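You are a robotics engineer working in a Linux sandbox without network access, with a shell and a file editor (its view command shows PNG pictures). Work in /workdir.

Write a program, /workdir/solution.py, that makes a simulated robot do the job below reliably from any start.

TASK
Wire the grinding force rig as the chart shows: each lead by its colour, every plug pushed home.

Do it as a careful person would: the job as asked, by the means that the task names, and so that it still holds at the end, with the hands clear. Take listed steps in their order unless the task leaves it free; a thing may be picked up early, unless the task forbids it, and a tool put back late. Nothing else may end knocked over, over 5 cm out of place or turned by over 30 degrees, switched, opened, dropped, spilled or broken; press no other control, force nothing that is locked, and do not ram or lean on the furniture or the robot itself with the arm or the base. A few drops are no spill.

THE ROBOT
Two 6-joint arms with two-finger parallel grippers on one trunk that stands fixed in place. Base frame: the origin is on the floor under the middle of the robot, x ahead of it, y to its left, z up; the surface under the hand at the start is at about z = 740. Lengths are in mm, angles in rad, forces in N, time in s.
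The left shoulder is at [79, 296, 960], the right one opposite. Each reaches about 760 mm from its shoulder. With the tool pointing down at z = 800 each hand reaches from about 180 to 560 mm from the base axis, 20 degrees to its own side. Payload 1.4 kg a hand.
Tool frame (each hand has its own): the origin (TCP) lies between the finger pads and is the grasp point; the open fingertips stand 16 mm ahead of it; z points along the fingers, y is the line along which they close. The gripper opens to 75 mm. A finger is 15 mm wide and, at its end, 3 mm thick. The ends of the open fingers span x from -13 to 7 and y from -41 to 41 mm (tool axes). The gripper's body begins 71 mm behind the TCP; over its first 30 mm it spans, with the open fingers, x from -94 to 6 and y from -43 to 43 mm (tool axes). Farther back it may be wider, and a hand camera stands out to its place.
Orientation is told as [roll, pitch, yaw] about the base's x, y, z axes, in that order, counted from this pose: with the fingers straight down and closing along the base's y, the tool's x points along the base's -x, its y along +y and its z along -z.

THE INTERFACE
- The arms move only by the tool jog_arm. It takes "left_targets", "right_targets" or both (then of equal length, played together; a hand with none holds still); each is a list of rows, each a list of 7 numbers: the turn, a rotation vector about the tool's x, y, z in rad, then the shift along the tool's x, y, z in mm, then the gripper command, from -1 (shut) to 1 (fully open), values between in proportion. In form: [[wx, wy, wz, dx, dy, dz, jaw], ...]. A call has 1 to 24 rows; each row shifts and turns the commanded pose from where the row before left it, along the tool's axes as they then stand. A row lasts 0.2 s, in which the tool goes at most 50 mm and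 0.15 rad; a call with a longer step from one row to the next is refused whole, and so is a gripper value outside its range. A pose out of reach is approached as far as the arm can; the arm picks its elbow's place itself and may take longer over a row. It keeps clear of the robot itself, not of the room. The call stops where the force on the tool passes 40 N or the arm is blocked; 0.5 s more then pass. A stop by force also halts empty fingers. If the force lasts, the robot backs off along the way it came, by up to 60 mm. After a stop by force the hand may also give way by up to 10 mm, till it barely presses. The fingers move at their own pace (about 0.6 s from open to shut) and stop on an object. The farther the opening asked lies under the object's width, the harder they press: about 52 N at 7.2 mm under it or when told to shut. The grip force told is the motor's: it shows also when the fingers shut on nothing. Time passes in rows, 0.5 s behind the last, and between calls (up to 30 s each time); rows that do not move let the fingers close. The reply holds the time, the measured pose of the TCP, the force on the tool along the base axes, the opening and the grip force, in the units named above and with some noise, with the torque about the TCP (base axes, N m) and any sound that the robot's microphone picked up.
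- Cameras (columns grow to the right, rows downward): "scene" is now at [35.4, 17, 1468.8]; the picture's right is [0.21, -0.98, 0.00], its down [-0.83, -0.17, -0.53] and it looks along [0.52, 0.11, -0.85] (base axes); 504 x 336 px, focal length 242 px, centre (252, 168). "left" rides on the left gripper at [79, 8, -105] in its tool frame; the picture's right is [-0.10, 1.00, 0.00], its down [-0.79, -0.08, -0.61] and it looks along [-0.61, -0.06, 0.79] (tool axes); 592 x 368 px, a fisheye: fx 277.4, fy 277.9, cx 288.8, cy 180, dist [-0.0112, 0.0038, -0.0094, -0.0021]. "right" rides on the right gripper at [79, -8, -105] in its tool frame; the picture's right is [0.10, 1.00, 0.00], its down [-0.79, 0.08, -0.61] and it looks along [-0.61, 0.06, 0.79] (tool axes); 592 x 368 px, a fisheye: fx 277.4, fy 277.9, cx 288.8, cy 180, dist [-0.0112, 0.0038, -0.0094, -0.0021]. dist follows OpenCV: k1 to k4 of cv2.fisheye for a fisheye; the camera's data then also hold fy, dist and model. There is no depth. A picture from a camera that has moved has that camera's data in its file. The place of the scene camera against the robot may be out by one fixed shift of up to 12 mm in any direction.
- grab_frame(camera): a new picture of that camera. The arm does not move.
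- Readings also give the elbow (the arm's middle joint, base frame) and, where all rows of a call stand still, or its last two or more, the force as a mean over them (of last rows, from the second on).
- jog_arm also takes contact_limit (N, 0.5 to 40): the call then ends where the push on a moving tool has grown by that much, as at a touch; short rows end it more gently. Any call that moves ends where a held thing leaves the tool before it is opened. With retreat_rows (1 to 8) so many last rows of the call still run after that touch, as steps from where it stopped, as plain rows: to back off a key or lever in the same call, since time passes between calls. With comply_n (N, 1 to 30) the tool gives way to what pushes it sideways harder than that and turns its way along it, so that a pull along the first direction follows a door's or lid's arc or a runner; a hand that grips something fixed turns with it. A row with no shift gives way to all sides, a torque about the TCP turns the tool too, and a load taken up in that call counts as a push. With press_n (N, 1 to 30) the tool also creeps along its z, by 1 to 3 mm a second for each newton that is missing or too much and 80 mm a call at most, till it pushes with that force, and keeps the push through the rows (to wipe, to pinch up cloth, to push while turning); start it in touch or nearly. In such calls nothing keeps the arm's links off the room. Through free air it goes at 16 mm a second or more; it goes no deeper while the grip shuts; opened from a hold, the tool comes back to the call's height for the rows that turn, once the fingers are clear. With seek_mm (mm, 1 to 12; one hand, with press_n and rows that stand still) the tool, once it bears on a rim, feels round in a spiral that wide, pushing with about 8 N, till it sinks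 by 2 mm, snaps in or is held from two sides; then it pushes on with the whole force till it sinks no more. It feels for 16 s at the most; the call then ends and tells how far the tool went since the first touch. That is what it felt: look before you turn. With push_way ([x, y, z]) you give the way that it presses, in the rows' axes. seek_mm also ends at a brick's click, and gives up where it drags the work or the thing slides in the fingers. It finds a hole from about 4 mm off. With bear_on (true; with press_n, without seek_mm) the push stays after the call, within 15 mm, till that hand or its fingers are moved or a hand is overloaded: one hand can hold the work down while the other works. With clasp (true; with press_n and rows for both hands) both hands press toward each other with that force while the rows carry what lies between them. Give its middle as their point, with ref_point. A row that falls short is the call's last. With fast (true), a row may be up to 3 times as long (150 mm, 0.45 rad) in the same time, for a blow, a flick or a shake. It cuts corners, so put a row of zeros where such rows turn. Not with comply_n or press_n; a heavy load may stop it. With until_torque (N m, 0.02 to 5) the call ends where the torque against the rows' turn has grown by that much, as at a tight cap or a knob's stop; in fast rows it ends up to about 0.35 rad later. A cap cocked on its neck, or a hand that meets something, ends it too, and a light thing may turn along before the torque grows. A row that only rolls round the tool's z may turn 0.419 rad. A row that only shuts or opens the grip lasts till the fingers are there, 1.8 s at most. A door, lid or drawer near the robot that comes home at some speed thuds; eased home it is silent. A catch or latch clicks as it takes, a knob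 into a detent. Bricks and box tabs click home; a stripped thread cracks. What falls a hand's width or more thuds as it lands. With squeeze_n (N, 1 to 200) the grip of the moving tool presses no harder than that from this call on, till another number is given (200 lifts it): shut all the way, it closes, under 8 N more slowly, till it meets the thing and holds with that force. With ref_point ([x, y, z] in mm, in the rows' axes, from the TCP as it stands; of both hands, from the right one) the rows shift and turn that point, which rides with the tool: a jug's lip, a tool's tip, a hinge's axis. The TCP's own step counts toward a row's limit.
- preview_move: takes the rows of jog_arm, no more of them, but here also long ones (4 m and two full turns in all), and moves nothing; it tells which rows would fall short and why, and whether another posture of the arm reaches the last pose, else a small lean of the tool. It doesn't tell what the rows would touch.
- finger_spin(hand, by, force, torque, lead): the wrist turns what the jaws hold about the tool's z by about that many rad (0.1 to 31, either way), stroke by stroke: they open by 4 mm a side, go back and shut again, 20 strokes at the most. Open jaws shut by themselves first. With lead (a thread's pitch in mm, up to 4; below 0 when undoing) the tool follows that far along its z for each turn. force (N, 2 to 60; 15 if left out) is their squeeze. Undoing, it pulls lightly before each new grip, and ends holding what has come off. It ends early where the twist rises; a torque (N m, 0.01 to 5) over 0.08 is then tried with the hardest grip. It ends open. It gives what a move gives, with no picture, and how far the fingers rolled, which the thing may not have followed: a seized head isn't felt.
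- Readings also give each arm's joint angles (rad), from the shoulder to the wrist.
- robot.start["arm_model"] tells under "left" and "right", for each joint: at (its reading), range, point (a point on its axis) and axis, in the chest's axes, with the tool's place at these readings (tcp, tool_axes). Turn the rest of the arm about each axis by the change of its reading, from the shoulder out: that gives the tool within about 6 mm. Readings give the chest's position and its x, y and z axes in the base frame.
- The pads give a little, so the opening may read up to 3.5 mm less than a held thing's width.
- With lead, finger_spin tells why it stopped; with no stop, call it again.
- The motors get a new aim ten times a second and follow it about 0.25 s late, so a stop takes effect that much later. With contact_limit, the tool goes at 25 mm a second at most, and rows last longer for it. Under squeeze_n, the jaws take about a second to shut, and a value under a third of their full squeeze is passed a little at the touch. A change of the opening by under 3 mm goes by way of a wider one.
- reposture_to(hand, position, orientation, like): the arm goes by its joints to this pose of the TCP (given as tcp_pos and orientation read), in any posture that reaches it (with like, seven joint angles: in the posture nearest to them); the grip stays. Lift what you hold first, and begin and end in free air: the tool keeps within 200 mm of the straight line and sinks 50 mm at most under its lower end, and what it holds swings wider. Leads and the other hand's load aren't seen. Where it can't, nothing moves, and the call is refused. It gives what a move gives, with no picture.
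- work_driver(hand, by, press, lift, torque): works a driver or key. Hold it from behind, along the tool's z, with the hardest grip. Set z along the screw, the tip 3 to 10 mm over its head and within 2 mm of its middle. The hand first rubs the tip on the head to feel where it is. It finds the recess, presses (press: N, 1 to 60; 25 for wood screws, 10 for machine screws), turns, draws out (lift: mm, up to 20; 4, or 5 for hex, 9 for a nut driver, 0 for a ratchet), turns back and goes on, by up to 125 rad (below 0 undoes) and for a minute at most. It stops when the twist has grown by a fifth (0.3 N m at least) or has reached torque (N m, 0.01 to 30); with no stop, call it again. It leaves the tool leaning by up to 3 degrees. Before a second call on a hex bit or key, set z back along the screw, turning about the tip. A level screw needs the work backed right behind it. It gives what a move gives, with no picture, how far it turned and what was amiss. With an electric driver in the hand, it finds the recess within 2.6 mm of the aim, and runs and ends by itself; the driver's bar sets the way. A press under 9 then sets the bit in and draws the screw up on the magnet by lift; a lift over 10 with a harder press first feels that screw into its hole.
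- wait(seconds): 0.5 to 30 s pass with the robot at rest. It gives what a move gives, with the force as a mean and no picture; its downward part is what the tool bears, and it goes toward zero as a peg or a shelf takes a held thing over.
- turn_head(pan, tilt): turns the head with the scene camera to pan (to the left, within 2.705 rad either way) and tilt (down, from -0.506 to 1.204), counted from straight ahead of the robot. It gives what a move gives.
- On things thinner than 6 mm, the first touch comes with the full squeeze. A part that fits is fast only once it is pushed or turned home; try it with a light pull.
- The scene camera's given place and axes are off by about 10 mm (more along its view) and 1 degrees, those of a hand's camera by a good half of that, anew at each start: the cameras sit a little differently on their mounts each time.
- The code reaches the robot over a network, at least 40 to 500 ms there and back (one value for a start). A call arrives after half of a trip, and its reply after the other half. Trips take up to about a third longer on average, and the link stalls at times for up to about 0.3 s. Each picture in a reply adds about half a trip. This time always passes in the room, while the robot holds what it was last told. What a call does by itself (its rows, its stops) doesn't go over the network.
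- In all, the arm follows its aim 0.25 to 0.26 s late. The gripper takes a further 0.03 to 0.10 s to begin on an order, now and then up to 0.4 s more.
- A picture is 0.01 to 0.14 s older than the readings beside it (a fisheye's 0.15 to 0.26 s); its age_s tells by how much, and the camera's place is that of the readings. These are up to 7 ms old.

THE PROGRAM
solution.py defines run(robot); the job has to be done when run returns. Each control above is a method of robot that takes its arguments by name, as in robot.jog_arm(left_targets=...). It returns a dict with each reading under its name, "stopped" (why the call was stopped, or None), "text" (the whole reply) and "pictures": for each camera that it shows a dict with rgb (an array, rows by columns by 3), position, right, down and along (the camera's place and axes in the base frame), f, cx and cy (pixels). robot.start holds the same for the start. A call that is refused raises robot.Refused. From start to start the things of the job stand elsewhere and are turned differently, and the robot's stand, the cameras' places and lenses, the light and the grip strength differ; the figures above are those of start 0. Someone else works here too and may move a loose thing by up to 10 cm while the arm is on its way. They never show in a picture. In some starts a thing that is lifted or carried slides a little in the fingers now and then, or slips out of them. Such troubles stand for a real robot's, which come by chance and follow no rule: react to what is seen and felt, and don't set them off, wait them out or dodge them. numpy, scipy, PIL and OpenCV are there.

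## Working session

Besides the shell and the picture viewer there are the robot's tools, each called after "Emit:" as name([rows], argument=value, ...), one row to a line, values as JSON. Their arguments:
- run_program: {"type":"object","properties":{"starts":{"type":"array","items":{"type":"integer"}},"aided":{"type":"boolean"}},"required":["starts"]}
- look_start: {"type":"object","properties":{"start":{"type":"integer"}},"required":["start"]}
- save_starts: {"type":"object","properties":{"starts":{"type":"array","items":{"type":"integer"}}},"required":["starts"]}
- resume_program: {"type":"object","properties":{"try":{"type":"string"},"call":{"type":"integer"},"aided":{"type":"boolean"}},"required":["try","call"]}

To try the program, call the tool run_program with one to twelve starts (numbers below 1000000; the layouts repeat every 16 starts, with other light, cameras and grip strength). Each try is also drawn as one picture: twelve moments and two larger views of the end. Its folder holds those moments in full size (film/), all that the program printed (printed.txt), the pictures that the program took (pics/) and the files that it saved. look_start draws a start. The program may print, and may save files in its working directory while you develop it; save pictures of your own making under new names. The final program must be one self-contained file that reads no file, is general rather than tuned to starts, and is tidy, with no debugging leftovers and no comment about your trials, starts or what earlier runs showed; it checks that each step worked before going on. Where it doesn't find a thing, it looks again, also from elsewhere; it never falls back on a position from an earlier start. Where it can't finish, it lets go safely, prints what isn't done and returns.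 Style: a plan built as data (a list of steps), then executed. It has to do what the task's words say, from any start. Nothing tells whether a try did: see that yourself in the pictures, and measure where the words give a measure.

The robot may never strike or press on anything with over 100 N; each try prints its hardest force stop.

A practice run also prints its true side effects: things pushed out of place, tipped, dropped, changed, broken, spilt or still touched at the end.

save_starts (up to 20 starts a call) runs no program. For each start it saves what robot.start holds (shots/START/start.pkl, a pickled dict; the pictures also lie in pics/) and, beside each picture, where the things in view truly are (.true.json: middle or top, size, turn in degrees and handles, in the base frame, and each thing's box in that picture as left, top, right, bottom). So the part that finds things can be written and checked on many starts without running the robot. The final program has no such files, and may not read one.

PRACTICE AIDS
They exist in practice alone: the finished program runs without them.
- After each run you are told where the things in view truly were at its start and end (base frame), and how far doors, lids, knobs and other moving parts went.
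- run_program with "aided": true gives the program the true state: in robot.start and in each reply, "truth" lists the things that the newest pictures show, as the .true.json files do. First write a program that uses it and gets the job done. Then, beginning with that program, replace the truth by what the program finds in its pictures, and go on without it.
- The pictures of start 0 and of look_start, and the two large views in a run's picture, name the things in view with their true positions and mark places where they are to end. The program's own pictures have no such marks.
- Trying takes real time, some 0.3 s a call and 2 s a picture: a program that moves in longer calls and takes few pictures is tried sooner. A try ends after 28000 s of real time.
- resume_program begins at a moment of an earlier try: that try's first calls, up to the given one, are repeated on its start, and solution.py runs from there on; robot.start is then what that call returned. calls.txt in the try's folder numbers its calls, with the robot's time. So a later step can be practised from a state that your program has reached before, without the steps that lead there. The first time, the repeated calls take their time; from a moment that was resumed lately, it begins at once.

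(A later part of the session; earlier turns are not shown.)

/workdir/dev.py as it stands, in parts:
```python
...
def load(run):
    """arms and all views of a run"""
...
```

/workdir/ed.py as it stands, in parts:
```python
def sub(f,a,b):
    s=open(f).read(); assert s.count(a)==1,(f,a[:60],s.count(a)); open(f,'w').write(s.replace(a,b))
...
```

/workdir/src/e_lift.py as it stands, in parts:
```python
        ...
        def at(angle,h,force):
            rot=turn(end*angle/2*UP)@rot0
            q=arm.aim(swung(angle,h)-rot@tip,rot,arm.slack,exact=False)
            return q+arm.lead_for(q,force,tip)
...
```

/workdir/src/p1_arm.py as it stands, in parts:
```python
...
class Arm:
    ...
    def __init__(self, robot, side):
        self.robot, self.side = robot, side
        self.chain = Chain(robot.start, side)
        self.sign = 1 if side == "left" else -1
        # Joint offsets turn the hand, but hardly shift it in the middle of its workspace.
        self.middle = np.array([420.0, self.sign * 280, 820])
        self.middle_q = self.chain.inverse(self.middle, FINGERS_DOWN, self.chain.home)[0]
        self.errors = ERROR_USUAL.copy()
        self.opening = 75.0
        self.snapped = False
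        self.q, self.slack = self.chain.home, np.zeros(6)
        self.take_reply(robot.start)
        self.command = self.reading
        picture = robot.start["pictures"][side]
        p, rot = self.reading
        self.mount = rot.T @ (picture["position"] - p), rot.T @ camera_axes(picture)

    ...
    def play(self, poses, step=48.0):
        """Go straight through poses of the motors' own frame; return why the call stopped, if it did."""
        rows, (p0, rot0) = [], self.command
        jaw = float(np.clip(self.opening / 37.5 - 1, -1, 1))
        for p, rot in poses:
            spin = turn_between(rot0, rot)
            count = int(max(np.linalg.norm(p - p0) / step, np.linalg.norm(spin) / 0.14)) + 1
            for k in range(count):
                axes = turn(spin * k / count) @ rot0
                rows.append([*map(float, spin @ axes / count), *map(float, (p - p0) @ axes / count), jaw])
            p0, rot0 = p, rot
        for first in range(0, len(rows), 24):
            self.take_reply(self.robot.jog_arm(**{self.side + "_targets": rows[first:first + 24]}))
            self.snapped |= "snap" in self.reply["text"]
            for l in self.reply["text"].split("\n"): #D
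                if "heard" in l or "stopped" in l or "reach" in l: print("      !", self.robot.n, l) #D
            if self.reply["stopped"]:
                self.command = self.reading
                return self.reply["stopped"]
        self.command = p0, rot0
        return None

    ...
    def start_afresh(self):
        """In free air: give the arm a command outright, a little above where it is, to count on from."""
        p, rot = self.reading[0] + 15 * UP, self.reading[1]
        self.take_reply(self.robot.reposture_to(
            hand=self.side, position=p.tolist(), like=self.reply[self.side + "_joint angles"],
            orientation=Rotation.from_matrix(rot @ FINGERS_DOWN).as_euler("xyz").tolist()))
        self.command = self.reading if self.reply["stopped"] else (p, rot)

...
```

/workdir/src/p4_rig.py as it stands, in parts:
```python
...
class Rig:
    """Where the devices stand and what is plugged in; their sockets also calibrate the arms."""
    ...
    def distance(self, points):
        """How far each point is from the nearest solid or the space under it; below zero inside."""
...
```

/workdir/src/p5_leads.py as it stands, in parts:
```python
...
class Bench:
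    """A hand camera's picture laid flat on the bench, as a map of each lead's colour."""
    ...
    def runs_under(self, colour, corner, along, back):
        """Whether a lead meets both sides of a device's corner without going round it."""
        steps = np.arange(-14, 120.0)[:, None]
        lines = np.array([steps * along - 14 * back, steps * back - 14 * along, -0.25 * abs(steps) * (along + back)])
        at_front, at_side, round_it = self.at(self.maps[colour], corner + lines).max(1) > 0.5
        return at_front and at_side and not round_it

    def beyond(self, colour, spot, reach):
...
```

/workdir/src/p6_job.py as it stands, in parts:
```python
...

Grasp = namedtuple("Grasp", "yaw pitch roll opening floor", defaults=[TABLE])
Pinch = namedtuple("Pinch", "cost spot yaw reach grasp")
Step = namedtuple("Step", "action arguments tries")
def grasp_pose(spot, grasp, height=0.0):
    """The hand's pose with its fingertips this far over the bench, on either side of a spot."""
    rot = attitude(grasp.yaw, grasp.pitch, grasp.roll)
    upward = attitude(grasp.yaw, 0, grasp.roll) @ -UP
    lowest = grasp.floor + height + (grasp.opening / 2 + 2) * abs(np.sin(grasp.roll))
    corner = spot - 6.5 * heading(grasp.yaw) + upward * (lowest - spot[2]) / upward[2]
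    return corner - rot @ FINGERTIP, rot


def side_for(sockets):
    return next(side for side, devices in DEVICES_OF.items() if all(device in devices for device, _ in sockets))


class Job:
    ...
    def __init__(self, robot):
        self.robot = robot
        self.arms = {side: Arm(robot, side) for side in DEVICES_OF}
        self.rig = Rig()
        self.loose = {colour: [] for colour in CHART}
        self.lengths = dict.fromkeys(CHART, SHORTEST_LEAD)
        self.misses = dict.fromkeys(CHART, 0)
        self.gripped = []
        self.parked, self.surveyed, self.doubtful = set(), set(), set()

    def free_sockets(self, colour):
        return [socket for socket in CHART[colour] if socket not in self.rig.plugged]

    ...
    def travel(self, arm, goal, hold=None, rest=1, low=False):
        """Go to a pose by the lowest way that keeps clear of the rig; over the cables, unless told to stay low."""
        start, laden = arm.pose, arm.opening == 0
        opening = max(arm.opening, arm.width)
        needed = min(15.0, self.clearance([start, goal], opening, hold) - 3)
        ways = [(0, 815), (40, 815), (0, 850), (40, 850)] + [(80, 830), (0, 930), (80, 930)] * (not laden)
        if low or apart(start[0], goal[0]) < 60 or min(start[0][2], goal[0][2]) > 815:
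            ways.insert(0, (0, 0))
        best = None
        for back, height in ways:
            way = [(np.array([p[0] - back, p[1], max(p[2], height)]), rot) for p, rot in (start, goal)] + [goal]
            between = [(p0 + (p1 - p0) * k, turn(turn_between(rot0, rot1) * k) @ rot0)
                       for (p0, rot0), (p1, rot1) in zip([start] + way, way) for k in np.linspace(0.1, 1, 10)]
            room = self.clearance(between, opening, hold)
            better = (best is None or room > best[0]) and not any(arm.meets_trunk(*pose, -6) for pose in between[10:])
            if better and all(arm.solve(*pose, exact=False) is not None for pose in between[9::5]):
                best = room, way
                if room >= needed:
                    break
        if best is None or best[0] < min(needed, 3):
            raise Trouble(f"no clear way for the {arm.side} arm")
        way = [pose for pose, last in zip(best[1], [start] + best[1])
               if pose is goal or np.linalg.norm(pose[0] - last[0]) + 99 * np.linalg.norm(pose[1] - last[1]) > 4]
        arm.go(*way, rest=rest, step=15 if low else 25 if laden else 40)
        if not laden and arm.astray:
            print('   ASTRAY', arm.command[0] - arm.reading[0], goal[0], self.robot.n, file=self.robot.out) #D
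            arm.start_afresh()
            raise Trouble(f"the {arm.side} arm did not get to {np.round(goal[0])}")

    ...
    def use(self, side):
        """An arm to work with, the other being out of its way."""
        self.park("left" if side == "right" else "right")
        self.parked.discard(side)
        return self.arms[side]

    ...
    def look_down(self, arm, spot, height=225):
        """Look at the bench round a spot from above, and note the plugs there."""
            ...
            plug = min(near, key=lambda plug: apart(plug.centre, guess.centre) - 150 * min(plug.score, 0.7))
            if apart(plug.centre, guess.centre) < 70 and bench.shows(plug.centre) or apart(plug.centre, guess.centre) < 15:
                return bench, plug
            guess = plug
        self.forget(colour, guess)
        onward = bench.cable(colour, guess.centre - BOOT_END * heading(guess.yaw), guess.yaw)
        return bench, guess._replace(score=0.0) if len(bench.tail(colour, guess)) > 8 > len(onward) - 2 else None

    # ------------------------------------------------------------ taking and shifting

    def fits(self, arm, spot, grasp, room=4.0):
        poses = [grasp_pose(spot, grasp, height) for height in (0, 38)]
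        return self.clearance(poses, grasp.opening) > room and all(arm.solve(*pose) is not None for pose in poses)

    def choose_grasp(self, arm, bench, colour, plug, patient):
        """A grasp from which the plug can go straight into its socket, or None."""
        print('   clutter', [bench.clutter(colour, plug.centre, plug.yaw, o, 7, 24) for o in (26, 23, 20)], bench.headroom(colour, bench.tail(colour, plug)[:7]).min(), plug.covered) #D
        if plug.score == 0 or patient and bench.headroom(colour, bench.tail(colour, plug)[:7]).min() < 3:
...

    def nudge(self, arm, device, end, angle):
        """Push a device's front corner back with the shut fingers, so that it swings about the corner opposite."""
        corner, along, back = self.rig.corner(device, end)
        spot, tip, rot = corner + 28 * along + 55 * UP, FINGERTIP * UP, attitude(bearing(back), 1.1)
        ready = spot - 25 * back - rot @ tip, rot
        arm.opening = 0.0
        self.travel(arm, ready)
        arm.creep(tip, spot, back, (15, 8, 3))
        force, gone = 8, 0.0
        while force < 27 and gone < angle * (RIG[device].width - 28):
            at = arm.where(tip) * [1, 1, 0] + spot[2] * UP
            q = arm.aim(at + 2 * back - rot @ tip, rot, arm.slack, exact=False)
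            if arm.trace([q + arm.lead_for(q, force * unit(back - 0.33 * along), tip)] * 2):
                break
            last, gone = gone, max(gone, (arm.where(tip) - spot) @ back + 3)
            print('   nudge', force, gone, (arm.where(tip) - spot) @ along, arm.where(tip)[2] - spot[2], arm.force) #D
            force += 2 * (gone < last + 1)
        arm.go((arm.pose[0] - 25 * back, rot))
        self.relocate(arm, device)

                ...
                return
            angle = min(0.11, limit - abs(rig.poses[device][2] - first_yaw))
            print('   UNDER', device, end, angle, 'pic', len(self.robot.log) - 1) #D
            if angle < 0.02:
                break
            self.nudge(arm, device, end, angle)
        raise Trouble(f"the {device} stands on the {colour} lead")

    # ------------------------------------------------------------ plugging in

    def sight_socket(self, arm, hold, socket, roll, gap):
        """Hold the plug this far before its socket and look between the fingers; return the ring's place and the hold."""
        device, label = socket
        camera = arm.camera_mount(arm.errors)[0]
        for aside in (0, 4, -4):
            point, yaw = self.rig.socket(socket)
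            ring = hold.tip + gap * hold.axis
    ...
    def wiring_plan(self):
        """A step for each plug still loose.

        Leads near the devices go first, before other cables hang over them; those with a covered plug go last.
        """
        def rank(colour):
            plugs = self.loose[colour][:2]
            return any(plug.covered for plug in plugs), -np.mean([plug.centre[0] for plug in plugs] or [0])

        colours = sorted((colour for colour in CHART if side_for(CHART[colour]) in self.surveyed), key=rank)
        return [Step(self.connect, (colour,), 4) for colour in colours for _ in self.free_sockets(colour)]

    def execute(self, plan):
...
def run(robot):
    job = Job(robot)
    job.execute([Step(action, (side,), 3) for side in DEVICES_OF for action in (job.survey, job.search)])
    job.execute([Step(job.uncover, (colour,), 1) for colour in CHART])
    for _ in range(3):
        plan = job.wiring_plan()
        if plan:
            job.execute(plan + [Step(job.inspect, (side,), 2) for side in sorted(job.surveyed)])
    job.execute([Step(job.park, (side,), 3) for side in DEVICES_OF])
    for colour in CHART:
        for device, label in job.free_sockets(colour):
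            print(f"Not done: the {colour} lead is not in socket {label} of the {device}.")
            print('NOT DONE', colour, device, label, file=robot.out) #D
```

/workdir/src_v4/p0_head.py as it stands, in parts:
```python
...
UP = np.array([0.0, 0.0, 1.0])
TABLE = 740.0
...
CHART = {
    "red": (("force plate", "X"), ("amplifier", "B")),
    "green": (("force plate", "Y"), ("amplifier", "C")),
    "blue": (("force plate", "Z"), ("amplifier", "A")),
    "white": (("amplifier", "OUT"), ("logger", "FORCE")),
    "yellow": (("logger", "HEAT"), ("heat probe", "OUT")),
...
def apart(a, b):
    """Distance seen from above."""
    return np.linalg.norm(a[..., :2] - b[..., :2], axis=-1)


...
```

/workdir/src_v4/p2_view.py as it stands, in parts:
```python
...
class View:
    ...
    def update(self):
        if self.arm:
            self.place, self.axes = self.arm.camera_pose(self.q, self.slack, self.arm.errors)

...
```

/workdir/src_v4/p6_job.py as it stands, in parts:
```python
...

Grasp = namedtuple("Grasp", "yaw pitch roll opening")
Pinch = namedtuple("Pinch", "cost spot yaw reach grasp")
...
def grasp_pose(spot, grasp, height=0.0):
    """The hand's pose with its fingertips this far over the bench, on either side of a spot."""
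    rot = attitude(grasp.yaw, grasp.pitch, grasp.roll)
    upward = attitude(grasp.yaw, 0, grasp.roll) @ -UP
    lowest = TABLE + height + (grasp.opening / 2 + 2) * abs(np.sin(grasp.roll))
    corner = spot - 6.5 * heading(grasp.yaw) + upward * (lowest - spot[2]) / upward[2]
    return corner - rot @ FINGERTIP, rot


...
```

```bash
cd /workdir && grep -v "   lag" runs/056_start4/trace.txt | cut -c1-260
```

```text
left 8 14 [0.29 0.32 0.35 0.38] {'force plate': array([559.82, 355.99,   0.58]), 'amplifier': array([526.54, 122.07,  -0.01])}
Grasp(yaw=np.float64(-0.9909528197171624), pitch=0.65, roll=np.float64(0.0), opening=36, floor=820.0)
   down 0 0 0.0 -2 [-0.3 -0.1  1. ] [-2.11 -1.48 -9.51] 0.4
width 20.2
   8.0 back 0.0 right 2.7 up 4.0 [-1.  -2.  -9.2] 20.2 None 10 [([606.0, 388.0, 790.0], -56.0, 1)]
   9.5 back 0.4 right 1.6 up 4.9 [ -0.5  -1.  -12.2] 20.2 None 11 [([607.0, 388.0, 790.0], -56.0, 1)]
   11.0 back 0.6 right 2.4 up 5.1 [  4.9   2.  -11.3] 20.2 None 12 [([607.0, 388.0, 790.0], -56.0, 1)]
   12.5 back 0.5 right 2.2 up 5.6 [ -1.5  -0.7 -14.8] 20.2 None 13 [([607.0, 388.0, 790.0], -56.0, 1)]
   14.0 back 0.5 right 2.8 up 6.1 [ -0.9  -0.9 -16.7] 20.2 None 14 [([607.0, 388.0, 791.0], -56.0, 1)]
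   15.5 back 0.7 right 2.4 up 6.6 [  0.1  -2.  -16.9] 20.2 None 15 [([607.0, 388.0, 791.0], -56.0, 1)]
   17.0 back 0.4 right 3.4 up 7.4 [  1.6  -1.  -17.5] 20.2 None 16 [([607.0, 388.0, 791.0], -56.0, 1)]
   0.06 2 back 2.7 right 1.6 up 7.5 [ -8.   -3.7 -19.9] 19.8 None 17 [([607.0, 389.0, 791.0], -56.0, 1)]
   0.12 4 back 4.0 right 1.3 up 8.2 [-14.4  -8.4 -20.8] 20.2 None 18 [([607.0, 389.0, 791.0], -56.0, 1)]
      ! 48 stopped in row 2 (left hand): the arm was blocked; the commanded pose is now the measured one
   0.12 6 back 3.5 right -0.3 up 2.4 [-2.7 -2.2 -4.3] 20.2 stopped in row 2 (left hand): the arm was blocked; the commanded pose is now the measured one 19 [([607.0, 389.0, 790.0], -56.0, 1)]
   relocate force plate
   moved [-1.04  2.03  0.01]
DONE True pose [-1.04  2.03  0.01] corner -2.2633734269433963 -0.6910375552719679 pic 23
Grasp(yaw=np.float64(-0.9799551166690558), pitch=0.65, roll=np.float64(0.0), opening=36, floor=820.0)
   down 0 0 0.5 -2 [0.2 0.5 1.2] [ -3.79  -0.73 -13.23] 1.1
width 20.5
   8.0 back 1.0 right 1.2 up 4.6 [ 5.4  1.4 -8.7] 20.5 None 25 [([607.0, 388.0, 791.0], -56.0, 1)]
   9.5 back 1.0 right 1.2 up 5.1 [  3.2   1.6 -10.1] 20.5 None 26 [([607.0, 388.0, 791.0], -56.0, 1)]
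   11.0 back 1.1 right 1.2 up 5.6 [  3.8   0.8 -14.3] 20.5 None 27 [([607.0, 388.0, 790.0], -56.0, 1)]
   12.5 back 1.0 right 1.6 up 5.9 [  2.7   0.7 -14.7] 20.2 None 28 [([607.0, 388.0, 790.0], -56.0, 1)]
   14.0 back 0.9 right 1.9 up 6.4 [  0.5  -0.9 -16.5] 20.2 None 29 [([607.0, 388.0, 790.0], -56.0, 1)]
   15.5 back 0.9 right 2.0 up 7.2 [  1.2  -1.  -19. ] 20.2 None 30 [([607.0, 388.0, 791.0], -56.0, 1)]
   0.06 2 back 1.9 right 1.6 up 7.3 [-10.9  -7.4 -18.6] 20.2 None 31 [([607.0, 388.0, 791.0], -56.0, 1)]
   0.12 4 back 7.7 right 0.1 up 8.0 [-10.8  -6.6 -20.7] 19.8 None 32 [([609.0, 392.0, 791.0], -58.0, 1)]
      ! 86 stopped in row 2 (left hand): the arm was blocked; the commanded pose is now the measured one
   0.12 6 back 6.3 right -1.7 up 2.4 [ 0.1 -0.6 -2.6] 19.8 stopped in row 2 (left hand): the arm was blocked; the commanded pose is now the measured one 33 [([608.0, 391.0, 790.0], -58.0, 1)]
   relocate force plate
   moved [ 1.45  4.72 -0.04]
DONE True pose [ 0.41  6.75 -0.03] corner -5.374686433283153 6.867397819195159 pic 37
Grasp(yaw=np.float64(-1.0241504639037915), pitch=0.65, roll=np.float64(0.05), opening=36, floor=820.0)
   down 0 0 0.6 -2 [ 0.  -0.6  0.5] [ -3.08  -0.38 -12.19] -0.3
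   down 0 0 0.3 -2 [2.6 1.7 3. ] [ -9.78  -2.72 -13.64] -0.3
width 21.2
   8.0 back 0.7 right 0.7 up 4.6 [  1.7  -0.3 -10.5] 21.2 None 39 [([608.0, 391.0, 790.0], -58.0, 1)]
   9.5 back 0.5 right 2.4 up 5.0 [  4.4   1.8 -11.2] 21.2 None 40 [([608.0, 391.0, 790.0], -58.0, 1)]
   11.0 back 0.5 right 1.7 up 5.4 [  0.4  -1.1 -15. ] 21.2 None 41 [([608.0, 391.0, 791.0], -58.0, 1)]
   12.5 back 0.8 right 1.7 up 5.6 [ -1.4  -1.4 -14.4] 21.2 None 42 [([608.0, 391.0, 791.0], -58.0, 1)]
   14.0 back 1.1 right 1.8 up 6.8 [  5.9   2.7 -15.1] 21.2 None 43 [([608.0, 391.0, 791.0], -58.0, 1)]
   15.5 back 1.2 right 1.8 up 8.1 [  7.3   3.5 -17.6] 21.2 None 44 [([608.0, 391.0, 791.0], -58.0, 1)]
   0.06 2 back 1.7 right 1.1 up 7.8 [ -5.5  -3.7 -19.3] 20.5 None 45 [([608.0, 391.0, 791.0], -58.0, 1)]
      ! 125 stopped in row 2 (left hand): the arm was blocked; the commanded pose is now the measured one
   0.12 4 back 1.2 right -0.9 up 2.4 [ 3.3  1.8 -0.1] 20.2 stopped in row 2 (left hand): the arm was blocked; the commanded pose is now the measured one 46 [([608.0, 392.0, 790.0], -58.0, 1)]
   relocate force plate
   moved [-0.87 -0.29 -0.  ]
DONE True pose [-0.45  6.46 -0.04] corner -5.602359755858169 6.164318890883208 pic 50
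```

```bash
cd /workdir && grep -h "reach" runs/0[34]*/trace.txt | sed 's/^ *! [0-9]* //' | cut -c1-250 | sort | uniq -c | sort -rn | head -20; grep -l "reach" runs/0[34]*/trace.txt; grep -n "TROUBLE\|stopped\|ASTRAY" runs/035_*/printed.txt runs/041_*/printed.txt | cut -c1-220
```

```text
      1 left hand out of reach, approached as far as the arm can: row 8 (row 8: the arm would meet the robot's body; short by 6.0 mm and 0.105 rad)
      1 left hand out of reach, approached as far as the arm can: row 7 (row 7: the arm would meet the robot's body; short by 7.0 mm and 0.105 rad)
      1 left hand out of reach, approached as far as the arm can: row 10 (row 10: the arm would meet the robot's body; short by 13.0 mm and 0.0 rad)
      1    SHIFT yellow (np.float64(71.45640456112706), Pinch(cost=np.float64(30.25), spot=array([ 417.  , -215.03,  746.  ]), yaw=np.float64(1.1126473981463858), reach=121.0, grasp=Grasp(yaw=np.float64(1.112647398146386), pitch=0.0, roll=0, opening=28)), ar
      1    SHIFT yellow (np.float64(65.45273231680827), Pinch(cost=np.float64(47.0), spot=array([369.7 , -54.38, 746.  ]), yaw=np.float64(1.0368007957421286), reach=0.0, grasp=Grasp(yaw=np.float64(1.0368007957421286), pitch=0.0, roll=0, opening=22)), array([
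      1    SHIFT yellow (np.float64(61.92137895363967), Pinch(cost=np.float64(24.25), spot=array([340.17, -56.76, 746.  ]), yaw=np.float64(1.2435470920459597), reach=97.0, grasp=Grasp(yaw=np.float64(1.2435470920459597), pitch=0.0, roll=0, opening=28)), array
      1    SHIFT yellow (np.float64(59.15186802805791), Pinch(cost=np.float64(24.25), spot=array([ 409.82, -179.47,  746.  ]), yaw=np.float64(1.5379658514956531), reach=97.0, grasp=Grasp(yaw=np.float64(-1.6036268020941398), pitch=0.0, roll=0, opening=28)), a
      1    SHIFT yellow (np.float64(40.5), Pinch(cost=np.float64(10.5), spot=array([ 473.39, -489.03,  746.  ]), yaw=np.float64(-1.2085218671195663), reach=0.0, grasp=Grasp(yaw=np.float64(-1.2085218671195663), pitch=0.0, roll=0.15, opening=26)), array([ 353.
      1    SHIFT yellow (np.float64(40.5), Pinch(cost=np.float64(10.5), spot=array([ 472.61, -490.13,  746.  ]), yaw=np.float64(-1.2182907054863252), reach=0.0, grasp=Grasp(yaw=np.float64(-1.2182907054863252), pitch=0.0, roll=0.15, opening=26)), array([ 352.
      1    SHIFT yellow (np.float64(36.90456570185201), Pinch(cost=np.float64(12.25), spot=array([372.13, -80.59, 746.  ]), yaw=np.float64(2.2252947962927703), reach=49.0, grasp=Grasp(yaw=np.float64(-0.9162978572970228), pitch=0.0, roll=0, opening=28)), arra
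      1    SHIFT yellow (np.float64(36.76826389644958), Pinch(cost=np.float64(12.25), spot=array([374.79, -80.33, 746.  ]), yaw=np.float64(2.1926049561738434), reach=49.0, grasp=Grasp(yaw=np.float64(-0.9489876974159497), pitch=0.0, roll=0, opening=28)), arra
      1    SHIFT yellow (np.float64(33.32904406988093), Pinch(cost=np.float64(15.25), spot=array([406.58, -76.15, 746.  ]), yaw=np.float64(1.3418274142949913), reach=61.0, grasp=Grasp(yaw=np.float64(1.3418274142949915), pitch=0.0, roll=0, opening=28)), array
      1    SHIFT yellow (np.float64(31.757805395800656), Pinch(cost=np.float64(12.25), spot=array([365.49, -87.42, 746.  ]), yaw=np.float64(2.323504650073415), reach=49.0, grasp=Grasp(yaw=np.float64(-0.8180880035163778), pitch=0.0, roll=0, opening=28)), arra
      1    SHIFT yellow (np.float64(28.914794764140254), Pinch(cost=np.float64(12.25), spot=array([347.86, -80.75, 746.  ]), yaw=np.float64(2.0943951023931957), reach=49.0, grasp=Grasp(yaw=np.float64(-1.0471975511965965), pitch=0.0, roll=0, opening=28)), arr
      1    SHIFT yellow (np.float64(25.269412667460116), Pinch(cost=np.float64(12.25), spot=array([364.85, -97.18, 746.  ]), yaw=np.float64(1.8325957145940464), reach=49.0, grasp=Grasp(yaw=np.float64(-1.3089969389957474), pitch=0.0, roll=0, opening=28)), arr
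      1    SHIFT yellow (np.float64(25.193499363606882), Pinch(cost=np.float64(12.25), spot=array([ 335.87, -462.02,  746.  ]), yaw=np.float64(-1.3744467859455343), reach=49.0, grasp=Grasp(yaw=np.float64(-1.3744467859455343), pitch=0.0, roll=0, opening=28)),
      1    SHIFT yellow (np.float64(24.244080986847948), Pinch(cost=np.float64(12.25), spot=array([ 357.66, -117.92,  746.  ]), yaw=np.float64(1.6036268020941402), reach=49.0, grasp=Grasp(yaw=np.float64(-1.5379658514956525), pitch=0.0, roll=0, opening=28)), 
      1    SHIFT yellow (np.float64(23.30089169058258), Pinch(cost=np.float64(0.0), spot=array([ 289.92, -306.33,  746.  ]), yaw=np.float64(-2.532737061635005), reach=0.0, grasp=Grasp(yaw=np.float64(0.608855591954788), pitch=0.0, roll=0, opening=26)), array(
      1    SHIFT yellow (np.float64(16.614715855833655), Pinch(cost=np.float64(0.0), spot=array([ 331.09, -281.42,  746.  ]), yaw=np.float64(1.8872406155714119), reach=0.0, grasp=Grasp(yaw=np.float64(-1.2543520380183821), pitch=0.0, roll=0, opening=26)), arr
      1    SHIFT yellow (np.float64(16.266937594292212), Pinch(cost=np.float64(0.0), spot=array([ 331.64, -229.4 ,  746.  ]), yaw=np.float64(2.078045220132849), reach=0.0, grasp=Grasp(yaw=np.float64(-1.063547433456943), pitch=0.0, roll=0, opening=26)), array
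runs/032_start29/trace.txt
runs/032_start30/trace.txt
runs/032_start31/trace.txt
runs/032_start34/trace.txt
runs/032_start36/trace.txt
runs/032_start38/trace.txt
runs/032_start39/trace.txt
runs/032_start40/trace.txt
runs/035_start32/trace.txt
runs/035_start33/trace.txt
runs/035_start35/trace.txt
runs/035_start37/trace.txt
runs/035_start41/trace.txt
runs/035_start42/trace.txt
runs/035_start43/trace.txt
runs/035_start44/trace.txt
runs/035_start45/trace.txt
runs/035_start50/trace.txt
runs/035_start54/trace.txt
runs/035_start55/trace.txt
runs/041_start52/trace.txt
runs/041_start61/trace.txt
runs/041_start68/trace.txt
runs/035_start45/printed.txt:1:   ASTRAY [  4.17   4.34 -24.27] [227.97  25.22 794.07] 415
runs/035_start45/printed.txt:2:TROUBLE connect ('blue',) the left arm did not get to [228.  25. 794.]
runs/035_start45/printed.txt:3:   ASTRAY [  3.36   4.9  -21.64] [227.99  25.78 794.07] 419
runs/035_start45/printed.txt:4:TROUBLE connect ('blue',) the left arm did not get to [228.  26. 794.]
runs/035_start45/printed.txt:5:TROUBLE connect ('blue',) the left arm was stopped: stopped in row 1 (left hand): the force on the tool passed its limit at 44 N (the readings are from after the stop); the commanded pose i
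runs/035_start45/printed.txt:6:TROUBLE connect ('blue',) the left arm was stopped: stopped in row 1 (left hand): the force on the tool passed its limit at 41 N (the readings are from after the stop); the commanded pose i
runs/041_start52/printed.txt:1:TROUBLE connect ('red',) socket B of the amplifier is not where it was
runs/041_start52/printed.txt:2:TROUBLE connect ('red',) socket B of the amplifier is not where it was
runs/041_start52/printed.txt:3:TROUBLE connect ('red',) socket B of the amplifier is not where it was
runs/041_start52/printed.txt:4:TROUBLE connect ('red',) socket B of the amplifier is not where it was
runs/041_start52/printed.txt:5:TROUBLE connect ('red',) socket B of the amplifier is not where it was
runs/041_start52/printed.txt:6:TROUBLE connect ('red',) no end of the red lead can be taken
runs/041_start52/printed.txt:7:TROUBLE connect ('red',) socket B of the amplifier is not where it was
runs/041_start52/printed.txt:8:TROUBLE connect ('red',) socket B of the amplifier is not where it was
runs/041_start61/printed.txt:1:   ASTRAY [  3.59   3.28 -23.17] [227.84  24.49 794.07] 415
runs/041_start61/printed.txt:2:TROUBLE connect ('blue',) the left arm did not get to [228.  24. 794.]
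runs/041_start61/printed.txt:3:   ASTRAY [  3.74   4.53 -21.68] [227.91  25.21 794.07] 419
runs/041_start61/printed.txt:4:TROUBLE connect ('blue',) the left arm did not get to [228.  25. 794.]
runs/041_start68/printed.txt:1:TROUBLE connect ('red',) socket B of the amplifier is not where it was
runs/041_start68/printed.txt:2:TROUBLE connect ('red',) socket B of the amplifier is not where it was
runs/041_start68/printed.txt:3:TROUBLE connect ('red',) socket B of the amplifier is not where it was
runs/041_start68/printed.txt:4:TROUBLE connect ('red',) socket B of the amplifier is not where it was
runs/041_start68/printed.txt:5:TROUBLE connect ('red',) socket B of the amplifier is not where it was
runs/041_start68/printed.txt:6:TROUBLE connect ('red',) socket B of the amplifier is not where it was
runs/041_start68/printed.txt:7:TROUBLE connect ('red',) socket B of the amplifier is not where it was
runs/041_start68/printed.txt:8:TROUBLE connect ('red',) socket B of the amplifier is not where it was
runs/041_start68/printed.txt:9:TROUBLE connect ('red',) socket X of the force plate is not where it was
runs/041_start68/printed.txt:10:TROUBLE connect ('red',) socket X of the force plate is not where it was
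```

```bash
cd /workdir && cat src/p3_rings.py; grep -v "   lag" runs/041_start61/trace.txt | grep -n -B12 -A14 "reach" | cut -c1-220 | head -120
```

```text
# ---------------------------------------------------------------- finding sockets

Ring = namedtuple("Ring", "pixel device")
CIRCLE = np.linspace(0, 2 * np.pi, 12, endpoint=False)


def ring_colours(view, centres, yaw, scale=1.0):
    """Colours of the hole, the brass and the panel round each centre, on an upright panel facing yaw."""
    spokes = np.cos(CIRCLE)[:, None] * rightward(yaw) + np.sin(CIRCLE)[:, None] * UP
    radii = np.array([0.7, 1.8, 5.5, 6.5, 7.5, 10.8, 12.0]) * scale
    colours = view.sample(centres[:, None] + (radii[:, None, None] * spokes).reshape(-1, 3))
    colours = colours.reshape(len(centres), len(radii), len(CIRCLE), 3) + 4
    return colours[:, :2].mean((1, 2)), colours[:, 2:5].mean(1), colours[:, 5:].mean(1)


def brassiness(colour):
    red, green, blue = np.moveaxis(colour, -1, 0)
    return np.minimum(red, 2.6 * green - 0.8 * red) - blue


def ring_score(hole, brass, panel):
    """High for a dark hole in a whole, even ring of brass that stands out from its panel."""
    level = brass[..., 0].mean(1)
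    whole = np.sort(brassiness(brass), 1)[:, :4].mean(1) / level
    dark = (np.sort(brass[..., 0], 1)[:, :4].mean(1) - hole[:, 0]) / level
    distinct = np.median(brassiness(brass) - brassiness(panel), 1) / level
    return np.minimum(np.minimum(whole, 1.3 * dark), 1.3 * distinct)


def device_of(view, point, yaw):
    """Which device a ring belongs to, by the colour of the panel beside it."""
    beside = plane_grid(point, rightward(yaw), -UP, np.array([-22, -19, -16, 16, 19, 22]), np.arange(-4, 13, 4))
    red, _, blue = np.median(view.sample(beside), (0, 1)) + 4
    brass = ring_colours(view, point[None], yaw)[1][..., 0].mean()
    if red > 2.0 * blue:
        return "heat probe"
    if blue > 1.35 * red:
        return "amplifier"
    return "force plate" if blue > 0.72 * brass else "logger"


def ring_middle(view, point, yaw, radius=9.5):
    """Pixel of the exact middle of the ring seen about at a point: where it is most symmetric."""
    steps = np.arange(-14, 14.01, 0.5)
    patch = view.sample(plane_grid(point, rightward(yaw), -UP, steps, steps))
    patch = cv2.GaussianBlur(np.dstack([patch[..., 0], 1.5 * brassiness(patch)]), (0, 0), 1.0)
    y, x = np.mgrid[-19:20, -19:20]
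    inside = np.hypot(x, y) <= 2 * radius

    def lopsided(shift):
        part = [cv2.getRectSubPix(patch[..., c], (39, 39), (28 + shift[0], 28 + shift[1])) for c in (0, 1)]
        part = np.dstack(part)
        return ((part - part[::-1, ::-1])[inside] ** 2).mean()

    shift = minimize(lopsided, [0, 0], method="Nelder-Mead", bounds=[(-5, 5)] * 2,
                     options={"initial_simplex": [[0, 0], [1, 0], [0, 1]], "xatol": 0.03, "fatol": 1e9}).x / 2
    return view.pixels(point + shift[0] * rightward(yaw) - shift[1] * UP)


def ring_near(view, point, yaw, reach):
    """Pixel of the free ring that lies within reach of a point of its panel, or None."""
    steps = np.arange(-reach, reach + 0.1)
    centres = plane_grid(point, rightward(yaw), -UP, steps, steps).reshape(-1, 3)
    scores = ring_score(*ring_colours(view, centres, yaw))
    view.ring_score = scores.max() #D
    return ring_middle(view, centres[scores.argmax()], yaw, 6.0) if scores.max() > 0.15 else None


def find_rings(view):
    """Every free socket that a hand camera's picture shows."""
    red = np.log(view.rgb[..., 0] + 12)
    spots = []
    for size in (1.3, 2.2, 3.6):
        dip = cv2.GaussianBlur(red, (0, 0), 2 * size) - cv2.GaussianBlur(red, (0, 0), size)
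        spots.append(np.argwhere((dip > 0.025) & (dip == cv2.dilate(dip, np.ones((5, 5)))))[:, ::-1])
    spots = np.vstack(spots).astype(float)
    spots = spots[view.rays(spots)[:, 2] < -0.1]
    centres = view.on_plane(spots, SOCKET_Z * UP, UP)
    centres = centres[np.linalg.norm(centres - view.place, axis=1) < 480]
    if not len(centres):
        return []
    yaws = (-0.4, 0.0, 0.4)
    scores = np.array([np.max([ring_score(*ring_colours(view, centres, yaw, scale)) for scale in (0.86, 1, 1.16)], 0)
                       for yaw in yaws])
    rings, taken = [], []
    for k in np.argsort(-scores.max(0)):
        if scores[:, k].max() < 0.17:
            break
        if all(np.linalg.norm(centres[k] - other) > 22 for other in taken):
            yaw = yaws[scores[:, k].argmax()]
            taken.append(centres[k])
            rings.append(Ring(ring_middle(view, centres[k], yaw), device_of(view, centres[k], yaw)))
    return rings


def find_fingertips(views):
    """Each open finger's tip: its place in the tool frame and its pixel, the same in all these views."""
    light = np.quantile([np.log(view.rgb.max(2) + 10) for view in views], 0.7, axis=0).astype(np.float32)
    place, axes = views[0].arm.mount
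    tips, slack = [], 30
    for side in (-1, 1):
        wedge = np.array([[x, side * (37.5 + y), z] for z, front, thick in FINGER[:2]
                          for x in (5.5, front) for y in (0, thick)])
        pixels = views[0].lens((wedge - place) @ axes)
        left, top = np.round(pixels[0]).astype(int) - [15, 8]
        shape = cv2.GaussianBlur(outline(pixels, [left, top], (27, 31)), (0, 0), 0.9)
        window = light[top - slack:top + 27 + slack, left - slack:left + 31 + slack]
        scores = cv2.matchTemplate(window, -shape, cv2.TM_CCOEFF_NORMED)
        if scores.max() > 0.8:
            tips.append((wedge[0], pixels[0] + peak(scores) - slack))
    return tips

1-left 8 18 [0.24 0.68 1.53 2.45] {'force plate': array([499.95, 364.07,   0.47]), 'amplifier': array([465.69, 148.47,  -0.04]), 'logger': array([499.59, -77.74,   0.04])}
2-{'red': [([430.0, 164.0], -91, 0.74)], 'green': [([290.0, 16.0], -102, 0.73), ([381.0, 416.0], 77, 0.68)], 'blue': [], 'white': [([376.0, -215.0], -94, 0.75), ([405.0, 75.0], 84, 0.73)], 'yellow': [([353.0, 34.0], 72, 
3-right 10 22 [0.27 0.76 0.95 1.59] {'force plate': array([499.95, 364.07,   0.47]), 'amplifier': array([464.09, 150.27,  -0.03]), 'logger': array([501.33, -76.42,   0.05]), 'heat probe': array([ 554.07, -232.66,   -0.  
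4-{'red': [([430.0, 164.0], -91, 0.74)], 'green': [([289.0, 18.0], -102, 0.77), ([381.0, 416.0], 77, 0.68)], 'blue': [], 'white': [([380.0, -206.0], -95, 0.83), ([405.0, 75.0], 84, 0.73)], 'yellow': [([352.0, 37.0], 75, 
5-red ('amplifier', 'B') [429.69 162.94 746.  ] -91 0.7375765 call 53 pic 24
6-   clutter [np.int64(0), np.int64(0), np.int64(0)] 1200.0 False
7:   SHIFT red (np.float64(38.60491065387293), Pinch(cost=np.float64(21.0), spot=array([429.69, 162.94, 746.  ]), yaw=np.float64(-1.5861697005799362), reach=0.0, grasp=Grasp(yaw=np.float64(1.555422953009857), pitch=0.0, 
8-   down 0 0 1.0 -2.5 [-3.5  2.1  4.9] [ 3.68  0.83 -5.16] 1.1
9-   down 0 0 0.7 -2.5 [-3.   1.   8.2] [ 3.43  0.43 -8.06] 1.1
10-   width 12.2
11-red ('amplifier', 'B') [367.46 151.21 746.  ] -95 0.7418961 call 75 pic 27
12-   clutter [np.int64(0), np.int64(0), np.int64(0)] 1200.0 False
13-   near 6.1 2.0 1.0 0.78110534
14-   down 0 0 3.0 -2.5 [-1.5  2.5  8.1] [  0.37   0.43 -12.11] 1.4
15-   hold 0.0 0.25 3.25
16-   hold -0.25 0.0 2.83
17-   ring score 0.49
18-   ring [0.01 0.13 0.27] [ 2.3  -1.68  0.  ]
19-   hold 0.0 -0.25 2.02
20-   ring score 0.5
21-   ring [0.01 0.17 0.14] [0.08 1.24 0.  ]
--
112-   ring [-0.   -0.    0.45] [ 0.34 -0.11  0.  ]
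113-   before [-5.11 -0.47 -0.54] 11.6
114-   in [ 1.13 -0.21  0.27] 11.6
115-   push 6 [ 5.98 -0.69  1.61] 11.6
116-      ! 292 heard: snap
117-   push 8.5 [11.74 -1.62  2.18] 11.6
118-   rest [ 9.85 -0.14  0.84] 11.6
119-   seated green 0.73 -0.44
120-yellow ('heat probe', 'OUT') [ 273.98 -240.62  746.  ] -106 0.7747399 call 299 pic 64
121-   clutter [np.int64(0), np.int64(0), np.int64(0)] 144.54027 False
122-yellow ('logger', 'HEAT') [353.1   37.19 746.  ] 74 0.77210295 call 301 pic 65
123-   clutter [np.int64(195), np.int64(145), np.int64(100)] 2.1129377 False
124:   SHIFT yellow (np.float64(12.750000000000004), Pinch(cost=np.float64(0.0), spot=array([ 273.98, -240.62,  746.  ]), yaw=np.float64(-1.8510064071273395), reach=0.0, grasp=Grasp(yaw=np.float64(1.2905862464624533), pi
125-   down 0 0 4.5 -2.5 [-2.5 -0.1 18. ] [  0.04   0.28 -12.12] 1.3
126-   width 11.9
127-yellow ('heat probe', 'OUT') [ 290.21 -243.78  746.  ] -70 0.75481516 call 320 pic 68
128-   clutter [np.int64(0), np.int64(0), np.int64(0)] 158.18817 False
129-   near 6.3 1.9 -0.8 0.7890232
130-   down 0 0 5.0 -2.5 [-3.1  4.1 17.5] [  1.15  -2.26 -13.86] 0.6
131-   hold -1.75 -0.5 2.77
132-   hold 0.0 0.25 1.95
133-   ring score 0.36
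134-   ring [-0.01 -0.04 -0.43] [-0.69 -1.81  0.  ]
135-   hold 0.0 -0.25 1.73
136-   ring score 0.4
137-   ring [ 0.    0.   -0.62] [-0.49  0.24  0.  ]
138-   before [-5.67  1.02 -0.71] 11.6
139-   in [ 3.37  0.95 -0.33] 11.6
140-   push 6 [8.86 0.15 0.82] 11.6
141-      ! 350 heard: snap
142-   push 8.5 [14.89 -0.05  1.24] 11.6
143-   rest [12.31 -0.82  0.34] 11.6
144-   seated yellow 1.0 -0.29
145-yellow ('logger', 'HEAT') [350.39 -36.89 746.  ] 113 0.7614714 call 358 pic 75
146-   clutter [np.int64(678), np.int64(618), np.int64(555)] 9.848955 True
147:   SHIFT yellow (np.float64(36.90456570185201), Pinch(cost=np.float64(12.25), spot=array([372.13, -80.59, 746.  ]), yaw=np.float64(2.2252947962927703), reach=49.0, grasp=Grasp(yaw=np.float64(-0.9162978572970228), pit
148-   down 0 0 3.1 -2.5 [-1.7 -0.4  5.5] [  0.12  -0.57 -11.59] 1.3
149-   width 2.0
150-yellow ('logger', 'HEAT') [321.68 -65.62 746.  ] 116 0.7489508 call 377 pic 78
151-   clutter [np.int64(0), np.int64(0), np.int64(0)] 46.167908 False
152-   near 3.7 -0.6 1.4 0.7853513
153-   down 0 0 4.3 -2.5 [ 2.2 -2.5  8.9] [ -3.18  -1.68 -11.98] 0.5
154-   hold -1.0 1.0 2.57
155-   hold 1.0 0.25 2.35
156-   ring score 0.54
157-   ring [-0.    0.02  0.16] [0.1  0.37 0.  ]
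158-   hold 0.75 -0.25 1.69
159-   ring score 0.58
160-   ring [ 0.   -0.03  0.05] [ 0.05 -0.22  0.  ]
161-   before [-4.45  0.07 -0.43] 11.6
162-   in [-0.59 -0.28 -0.1 ] 11.6
163-   push 6 [ 4.84 -0.6   3.  ] 11.6
164-      ! 407 heard: snap
165-   push 8.5 [10.08 -0.77  2.68] 11.6
166-   rest [ 7.9  -0.59  2.32] 11.6
167-   seated yellow 0.89 -0.39
168-blue ('amplifier', 'A') [227.62  12.69 746.  ] -91 0.74976623 call 414 pic 84
169-   clutter [np.int64(0), np.int64(0), np.int64(0)] 105.38402 False
170:      ! 415 left hand out of reach, approached as far as the arm can: row 8 (row 8: the arm would meet the robot's body; short by 6.0 mm and 0.105 rad)
171-connect blue: the left arm did not get to [228.  24. 794.]
172-blue ('amplifier', 'A') [227.93  13.41 746.  ] -90 0.7605183 call 418 pic 85
173-   clutter [np.int64(0), np.int64(0), np.int64(0)] 105.26846 False
174:      ! 419 left hand out of reach, approached as far as the arm can: row 7 (row 7: the arm would meet the robot's body; short by 7.0 mm and 0.105 rad)
175-connect blue: the left arm did not get to [228.  25. 794.]
176-blue ('amplifier', 'A') [228.83  13.89 746.  ] -92 0.74768937 call 422 pic 86
177-   clutter [np.int64(0), np.int64(0), np.int64(0)] 105.845924 False
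178:   SHIFT blue (np.float64(15.000000000000007), Pinch(cost=np.float64(0.0), spot=array([228.83,  13.89, 746.  ]), yaw=np.float64(-1.609798003258335), reach=0.0, grasp=Grasp(yaw=np.float64(-1.609798003258335), pitch=0.
179:      ! 425 left hand out of reach, approached as far as the arm can: row 10 (row 10: the arm would meet the robot's body; short by 13.0 mm and 0.0 rad)
180-   down 0 0 6.1 -2.5 [-1.2  1.6 11.4] [ -1.32   1.65 -32.6 ] 0.4
181-   width 11.9
182-blue ('amplifier', 'A') [291.29  11.08 746.  ] -86 0.7371523 call 441 pic 89
183-   clutter [np.int64(0), np.int64(0), np.int64(0)] 64.08437 False
184-   near 8.6 5.5 -0.1 0.7794267
185-   down 0 0 4.8 -2.5 [-2.8  8.3 16.8] [ -1.63   1.35 -28.68] 0.6
186-      ! 451 stopped in row 1 (left hand): the force on the tool passed its limit at 40 N (the readings are from after the stop); the commanded pose is now the measured one
187-   hold 0.75 0.75 2.89
188-   hold 0.0 0.0 2.01
189-   ring score 0.5
190-   ring [-0.   -0.02 -0.65] [-0.74 -0.61  0.  ]
191-   hold 0.0 -0.5 1.56
192-   ring score 0.5
193-   ring [0.   0.01 0.33] [0.46 0.55 0.  ]
194-   before [-4.25 -0.17  0.6 ] 11.6
195-   in [ 2.09 -0.13  0.04] 11.6
196-   push 6 [ 6.21 -0.61  1.94] 11.6
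197-   push 8.5 [ 9.79 -1.72  2.59] 11.6
198-      ! 473 heard: snap
199-   push 10.5 [13.04 -0.98  2.84] 11.6
200-   rest [10.72  0.37  1.06] 11.6
201-   seated blue 1.0 -2.37
202-blue ('force plate', 'Z') [248.41 436.07 746.  ] 55 0.8074595 call 491 pic 101
203-   clutter [np.int64(0), np.int64(0), np.int64(0)] 95.17035 False
204:   SHIFT blue (np.float64(36.75), Pinch(cost=np.float64(21.0), spot=array([248.41, 436.07, 746.  ]), yaw=np.float64(0.9648231404422827), reach=0.0, grasp=Grasp(yaw=np.float64(0.9648231404422827), pitch=0.0, roll=0.3,
205-   down 0 0 3.4 -2.5 [ 0.8 -3.2 11.1] [ -4.35   3.44 -13.54] 0.2
206-   down 0 0 3.6 0 [ 2.  -1.7 12.9] [ -5.55   3.63 -15.89] 0.2
207-   width 12.2
208-blue ('force plate', 'Z') [303.07 437.06 746.  ] 61 0.8090283 call 512 pic 104
209-   clutter [np.int64(0), np.int64(0), np.int64(0)] 69.28135 False
```

```bash
cd /workdir && mv src/e_lift.py src/e_peel.py src/e_push.py old/ && python3 - <<'E'
from ed import *
import re
f='src/p6_job.py'
sub(f,'Grasp = namedtuple("Grasp", "yaw pitch roll opening floor", defaults=[TABLE])','Grasp = namedtuple("Grasp", "yaw pitch roll opening")')
sub(f,'lowest = grasp.floor + height +','lowest = TABLE + height +')
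s=open(f).read()
a=s.index('    def nudge(self'); b=s.index('    # ------------------------------------------------------------ plugging in')
s=s[:a]+s[b:]
open(f,'w').write(s)
sub(f,'''    # ------------------------------------------------------------ taking and shifting
''','''    def check_free(self, colour):
        """Look whether a device stands on a lead. Pulling at it would drag the device along, so it is left alone."""
        rig, plugs = self.rig, self.loose[colour][:2]
        line = np.linspace(plugs[0].centre, plugs[1].centre, 60) if len(plugs) == 2 else None
        if line is None or rig.distance(line).min() > 5:
            return
        nearest = line[rig.distance(line).argmin()]
        device, end = min(product(rig.poses, (-1, 1)), key=lambda corner: apart(rig.corner(*corner)[0], nearest))
        corner, along, back = rig.corner(device, end)
        if self.look_down(self.use(side_for(CHART[colour])), corner).runs_under(colour, corner, along, back):
            print(f"The {device} stands on the {colour} lead, which has to be freed by hand.")
            print('PINNED', colour, device, file=self.robot.out) #D
            self.pinned.add(colour)

    # ------------------------------------------------------------ taking and shifting
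''')
sub(f,'self.parked, self.surveyed, self.doubtful = set(), set(), set()','self.parked, self.surveyed, self.doubtful, self.pinned = set(), set(), set(), set()')
sub(f,'''        colours = sorted((colour for colour in CHART if side_for(CHART[colour]) in self.surveyed), key=rank)
        return [Step(self.connect, (colour,), 4) for colour in colours for _ in self.free_sockets(colour)]''','''        colours = [colour for colour in CHART if side_for(CHART[colour]) in self.surveyed and colour not in self.pinned]
        return [Step(self.connect, (colour,), 4) for colour in sorted(colours, key=rank) for _ in self.free_sockets(colour)]''')
sub(f,'job.execute([Step(job.uncover, (colour,), 1) for colour in CHART])','job.execute([Step(job.check_free, (colour,), 2) for colour in CHART])')
sub(f,'''        start, laden = arm.pose, arm.opening == 0
''','''        laden = arm.opening == 0
        if arm.cut_short and not laden:
            arm.start_afresh()
        start = arm.pose
''')
f='src/p1_arm.py'
sub(f,'''        self.snapped = False
        self.q,''','''        self.snapped = self.cut_short = False
        self.q,''')
sub(f,'''            self.snapped |= "snap" in self.reply["text"]
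''','''            self.snapped |= "snap" in self.reply["text"]
            self.cut_short |= "out of reach" in self.reply["text"]
''')
sub(f,'''        p, rot = self.reading[0] + 15 * UP, self.reading[1]
''','''        self.cut_short = False
        p, rot = self.reading[0] + 15 * UP, self.reading[1]
''')
f='src/p5_leads.py'
sub(f,'''        """Whether a lead meets both sides of a device's corner without going round it."""
        steps = np.arange(-14, 120.0)[:, None]
        lines = np.array([steps * along - 14 * back, steps * back - 14 * along, -0.25 * abs(steps) * (along + back)])
        at_front, at_side, round_it = self.at(self.maps[colour], corner + lines).max(1) > 0.5
        return at_front and at_side and not round_it
''','''        """Whether a lead meets both sides of a device's corner, in line with a way under it and with no way round it."""
        steps = np.arange(134.0)[:, None]
        lines = np.array([steps * along, steps * back, (along + back) * (14 - steps / 3)]) - 14 * (along + back)
        at_front, at_side, round_it = self.at(self.maps[colour], corner + lines) > 0.5
        if round_it.any() or not at_front.any() or not at_side.any():
            return False
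        u, v = np.median(steps[at_front]), np.median(steps[at_side])
        return u * v - 14 * (u + v) > 8 * np.hypot(u, v)
''')
E
sed -i 's/(along + back) \* (14 - steps \/ 3)\]) - 14 \* (along + back)/(along + back) * (14 - steps \/ 3)]) - 14 * (along + back)/' src/p5_leads.py
cat > t_ru.py <<'E'
from dev import *
for run in ('052_start4','054_start4','056_start4'):
    arms,V=load(run); e=[x for x in pickle.load(open(f'runs/{run}/extra.pkl','rb')) if x[0]=='left'][0]; arms['left'].errors=e[1]
    rig=Rig(); rig.poses=e[2]; c=rig.corner('force plate',-1)
    for k,v in enumerate(V):
        if 'look_down' in v.tag:
            v.update(); v.opening=75; b=Bench(v,rig,c[0],260.,1.2); print(run,k,[b.runs_under(col,*c) for col in CHART])
E
python3 t_ru.py; ./mk.sh try
```

```text
052_start4 8 [np.True_, False, False, False, False]
052_start4 9 [np.True_, False, False, False, False]
052_start4 34 [np.True_, False, False, False, False]
054_start4 8 [np.True_, False, False, False, False]
054_start4 23 [np.True_, False, False, False, False]
056_start4 8 [np.True_, False, False, False, False]
056_start4 23 [np.True_, False, False, False, False]
056_start4 37 [np.True_, False, False, False, False]
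056_start4 50 [np.True_, False, False, False, False]
```

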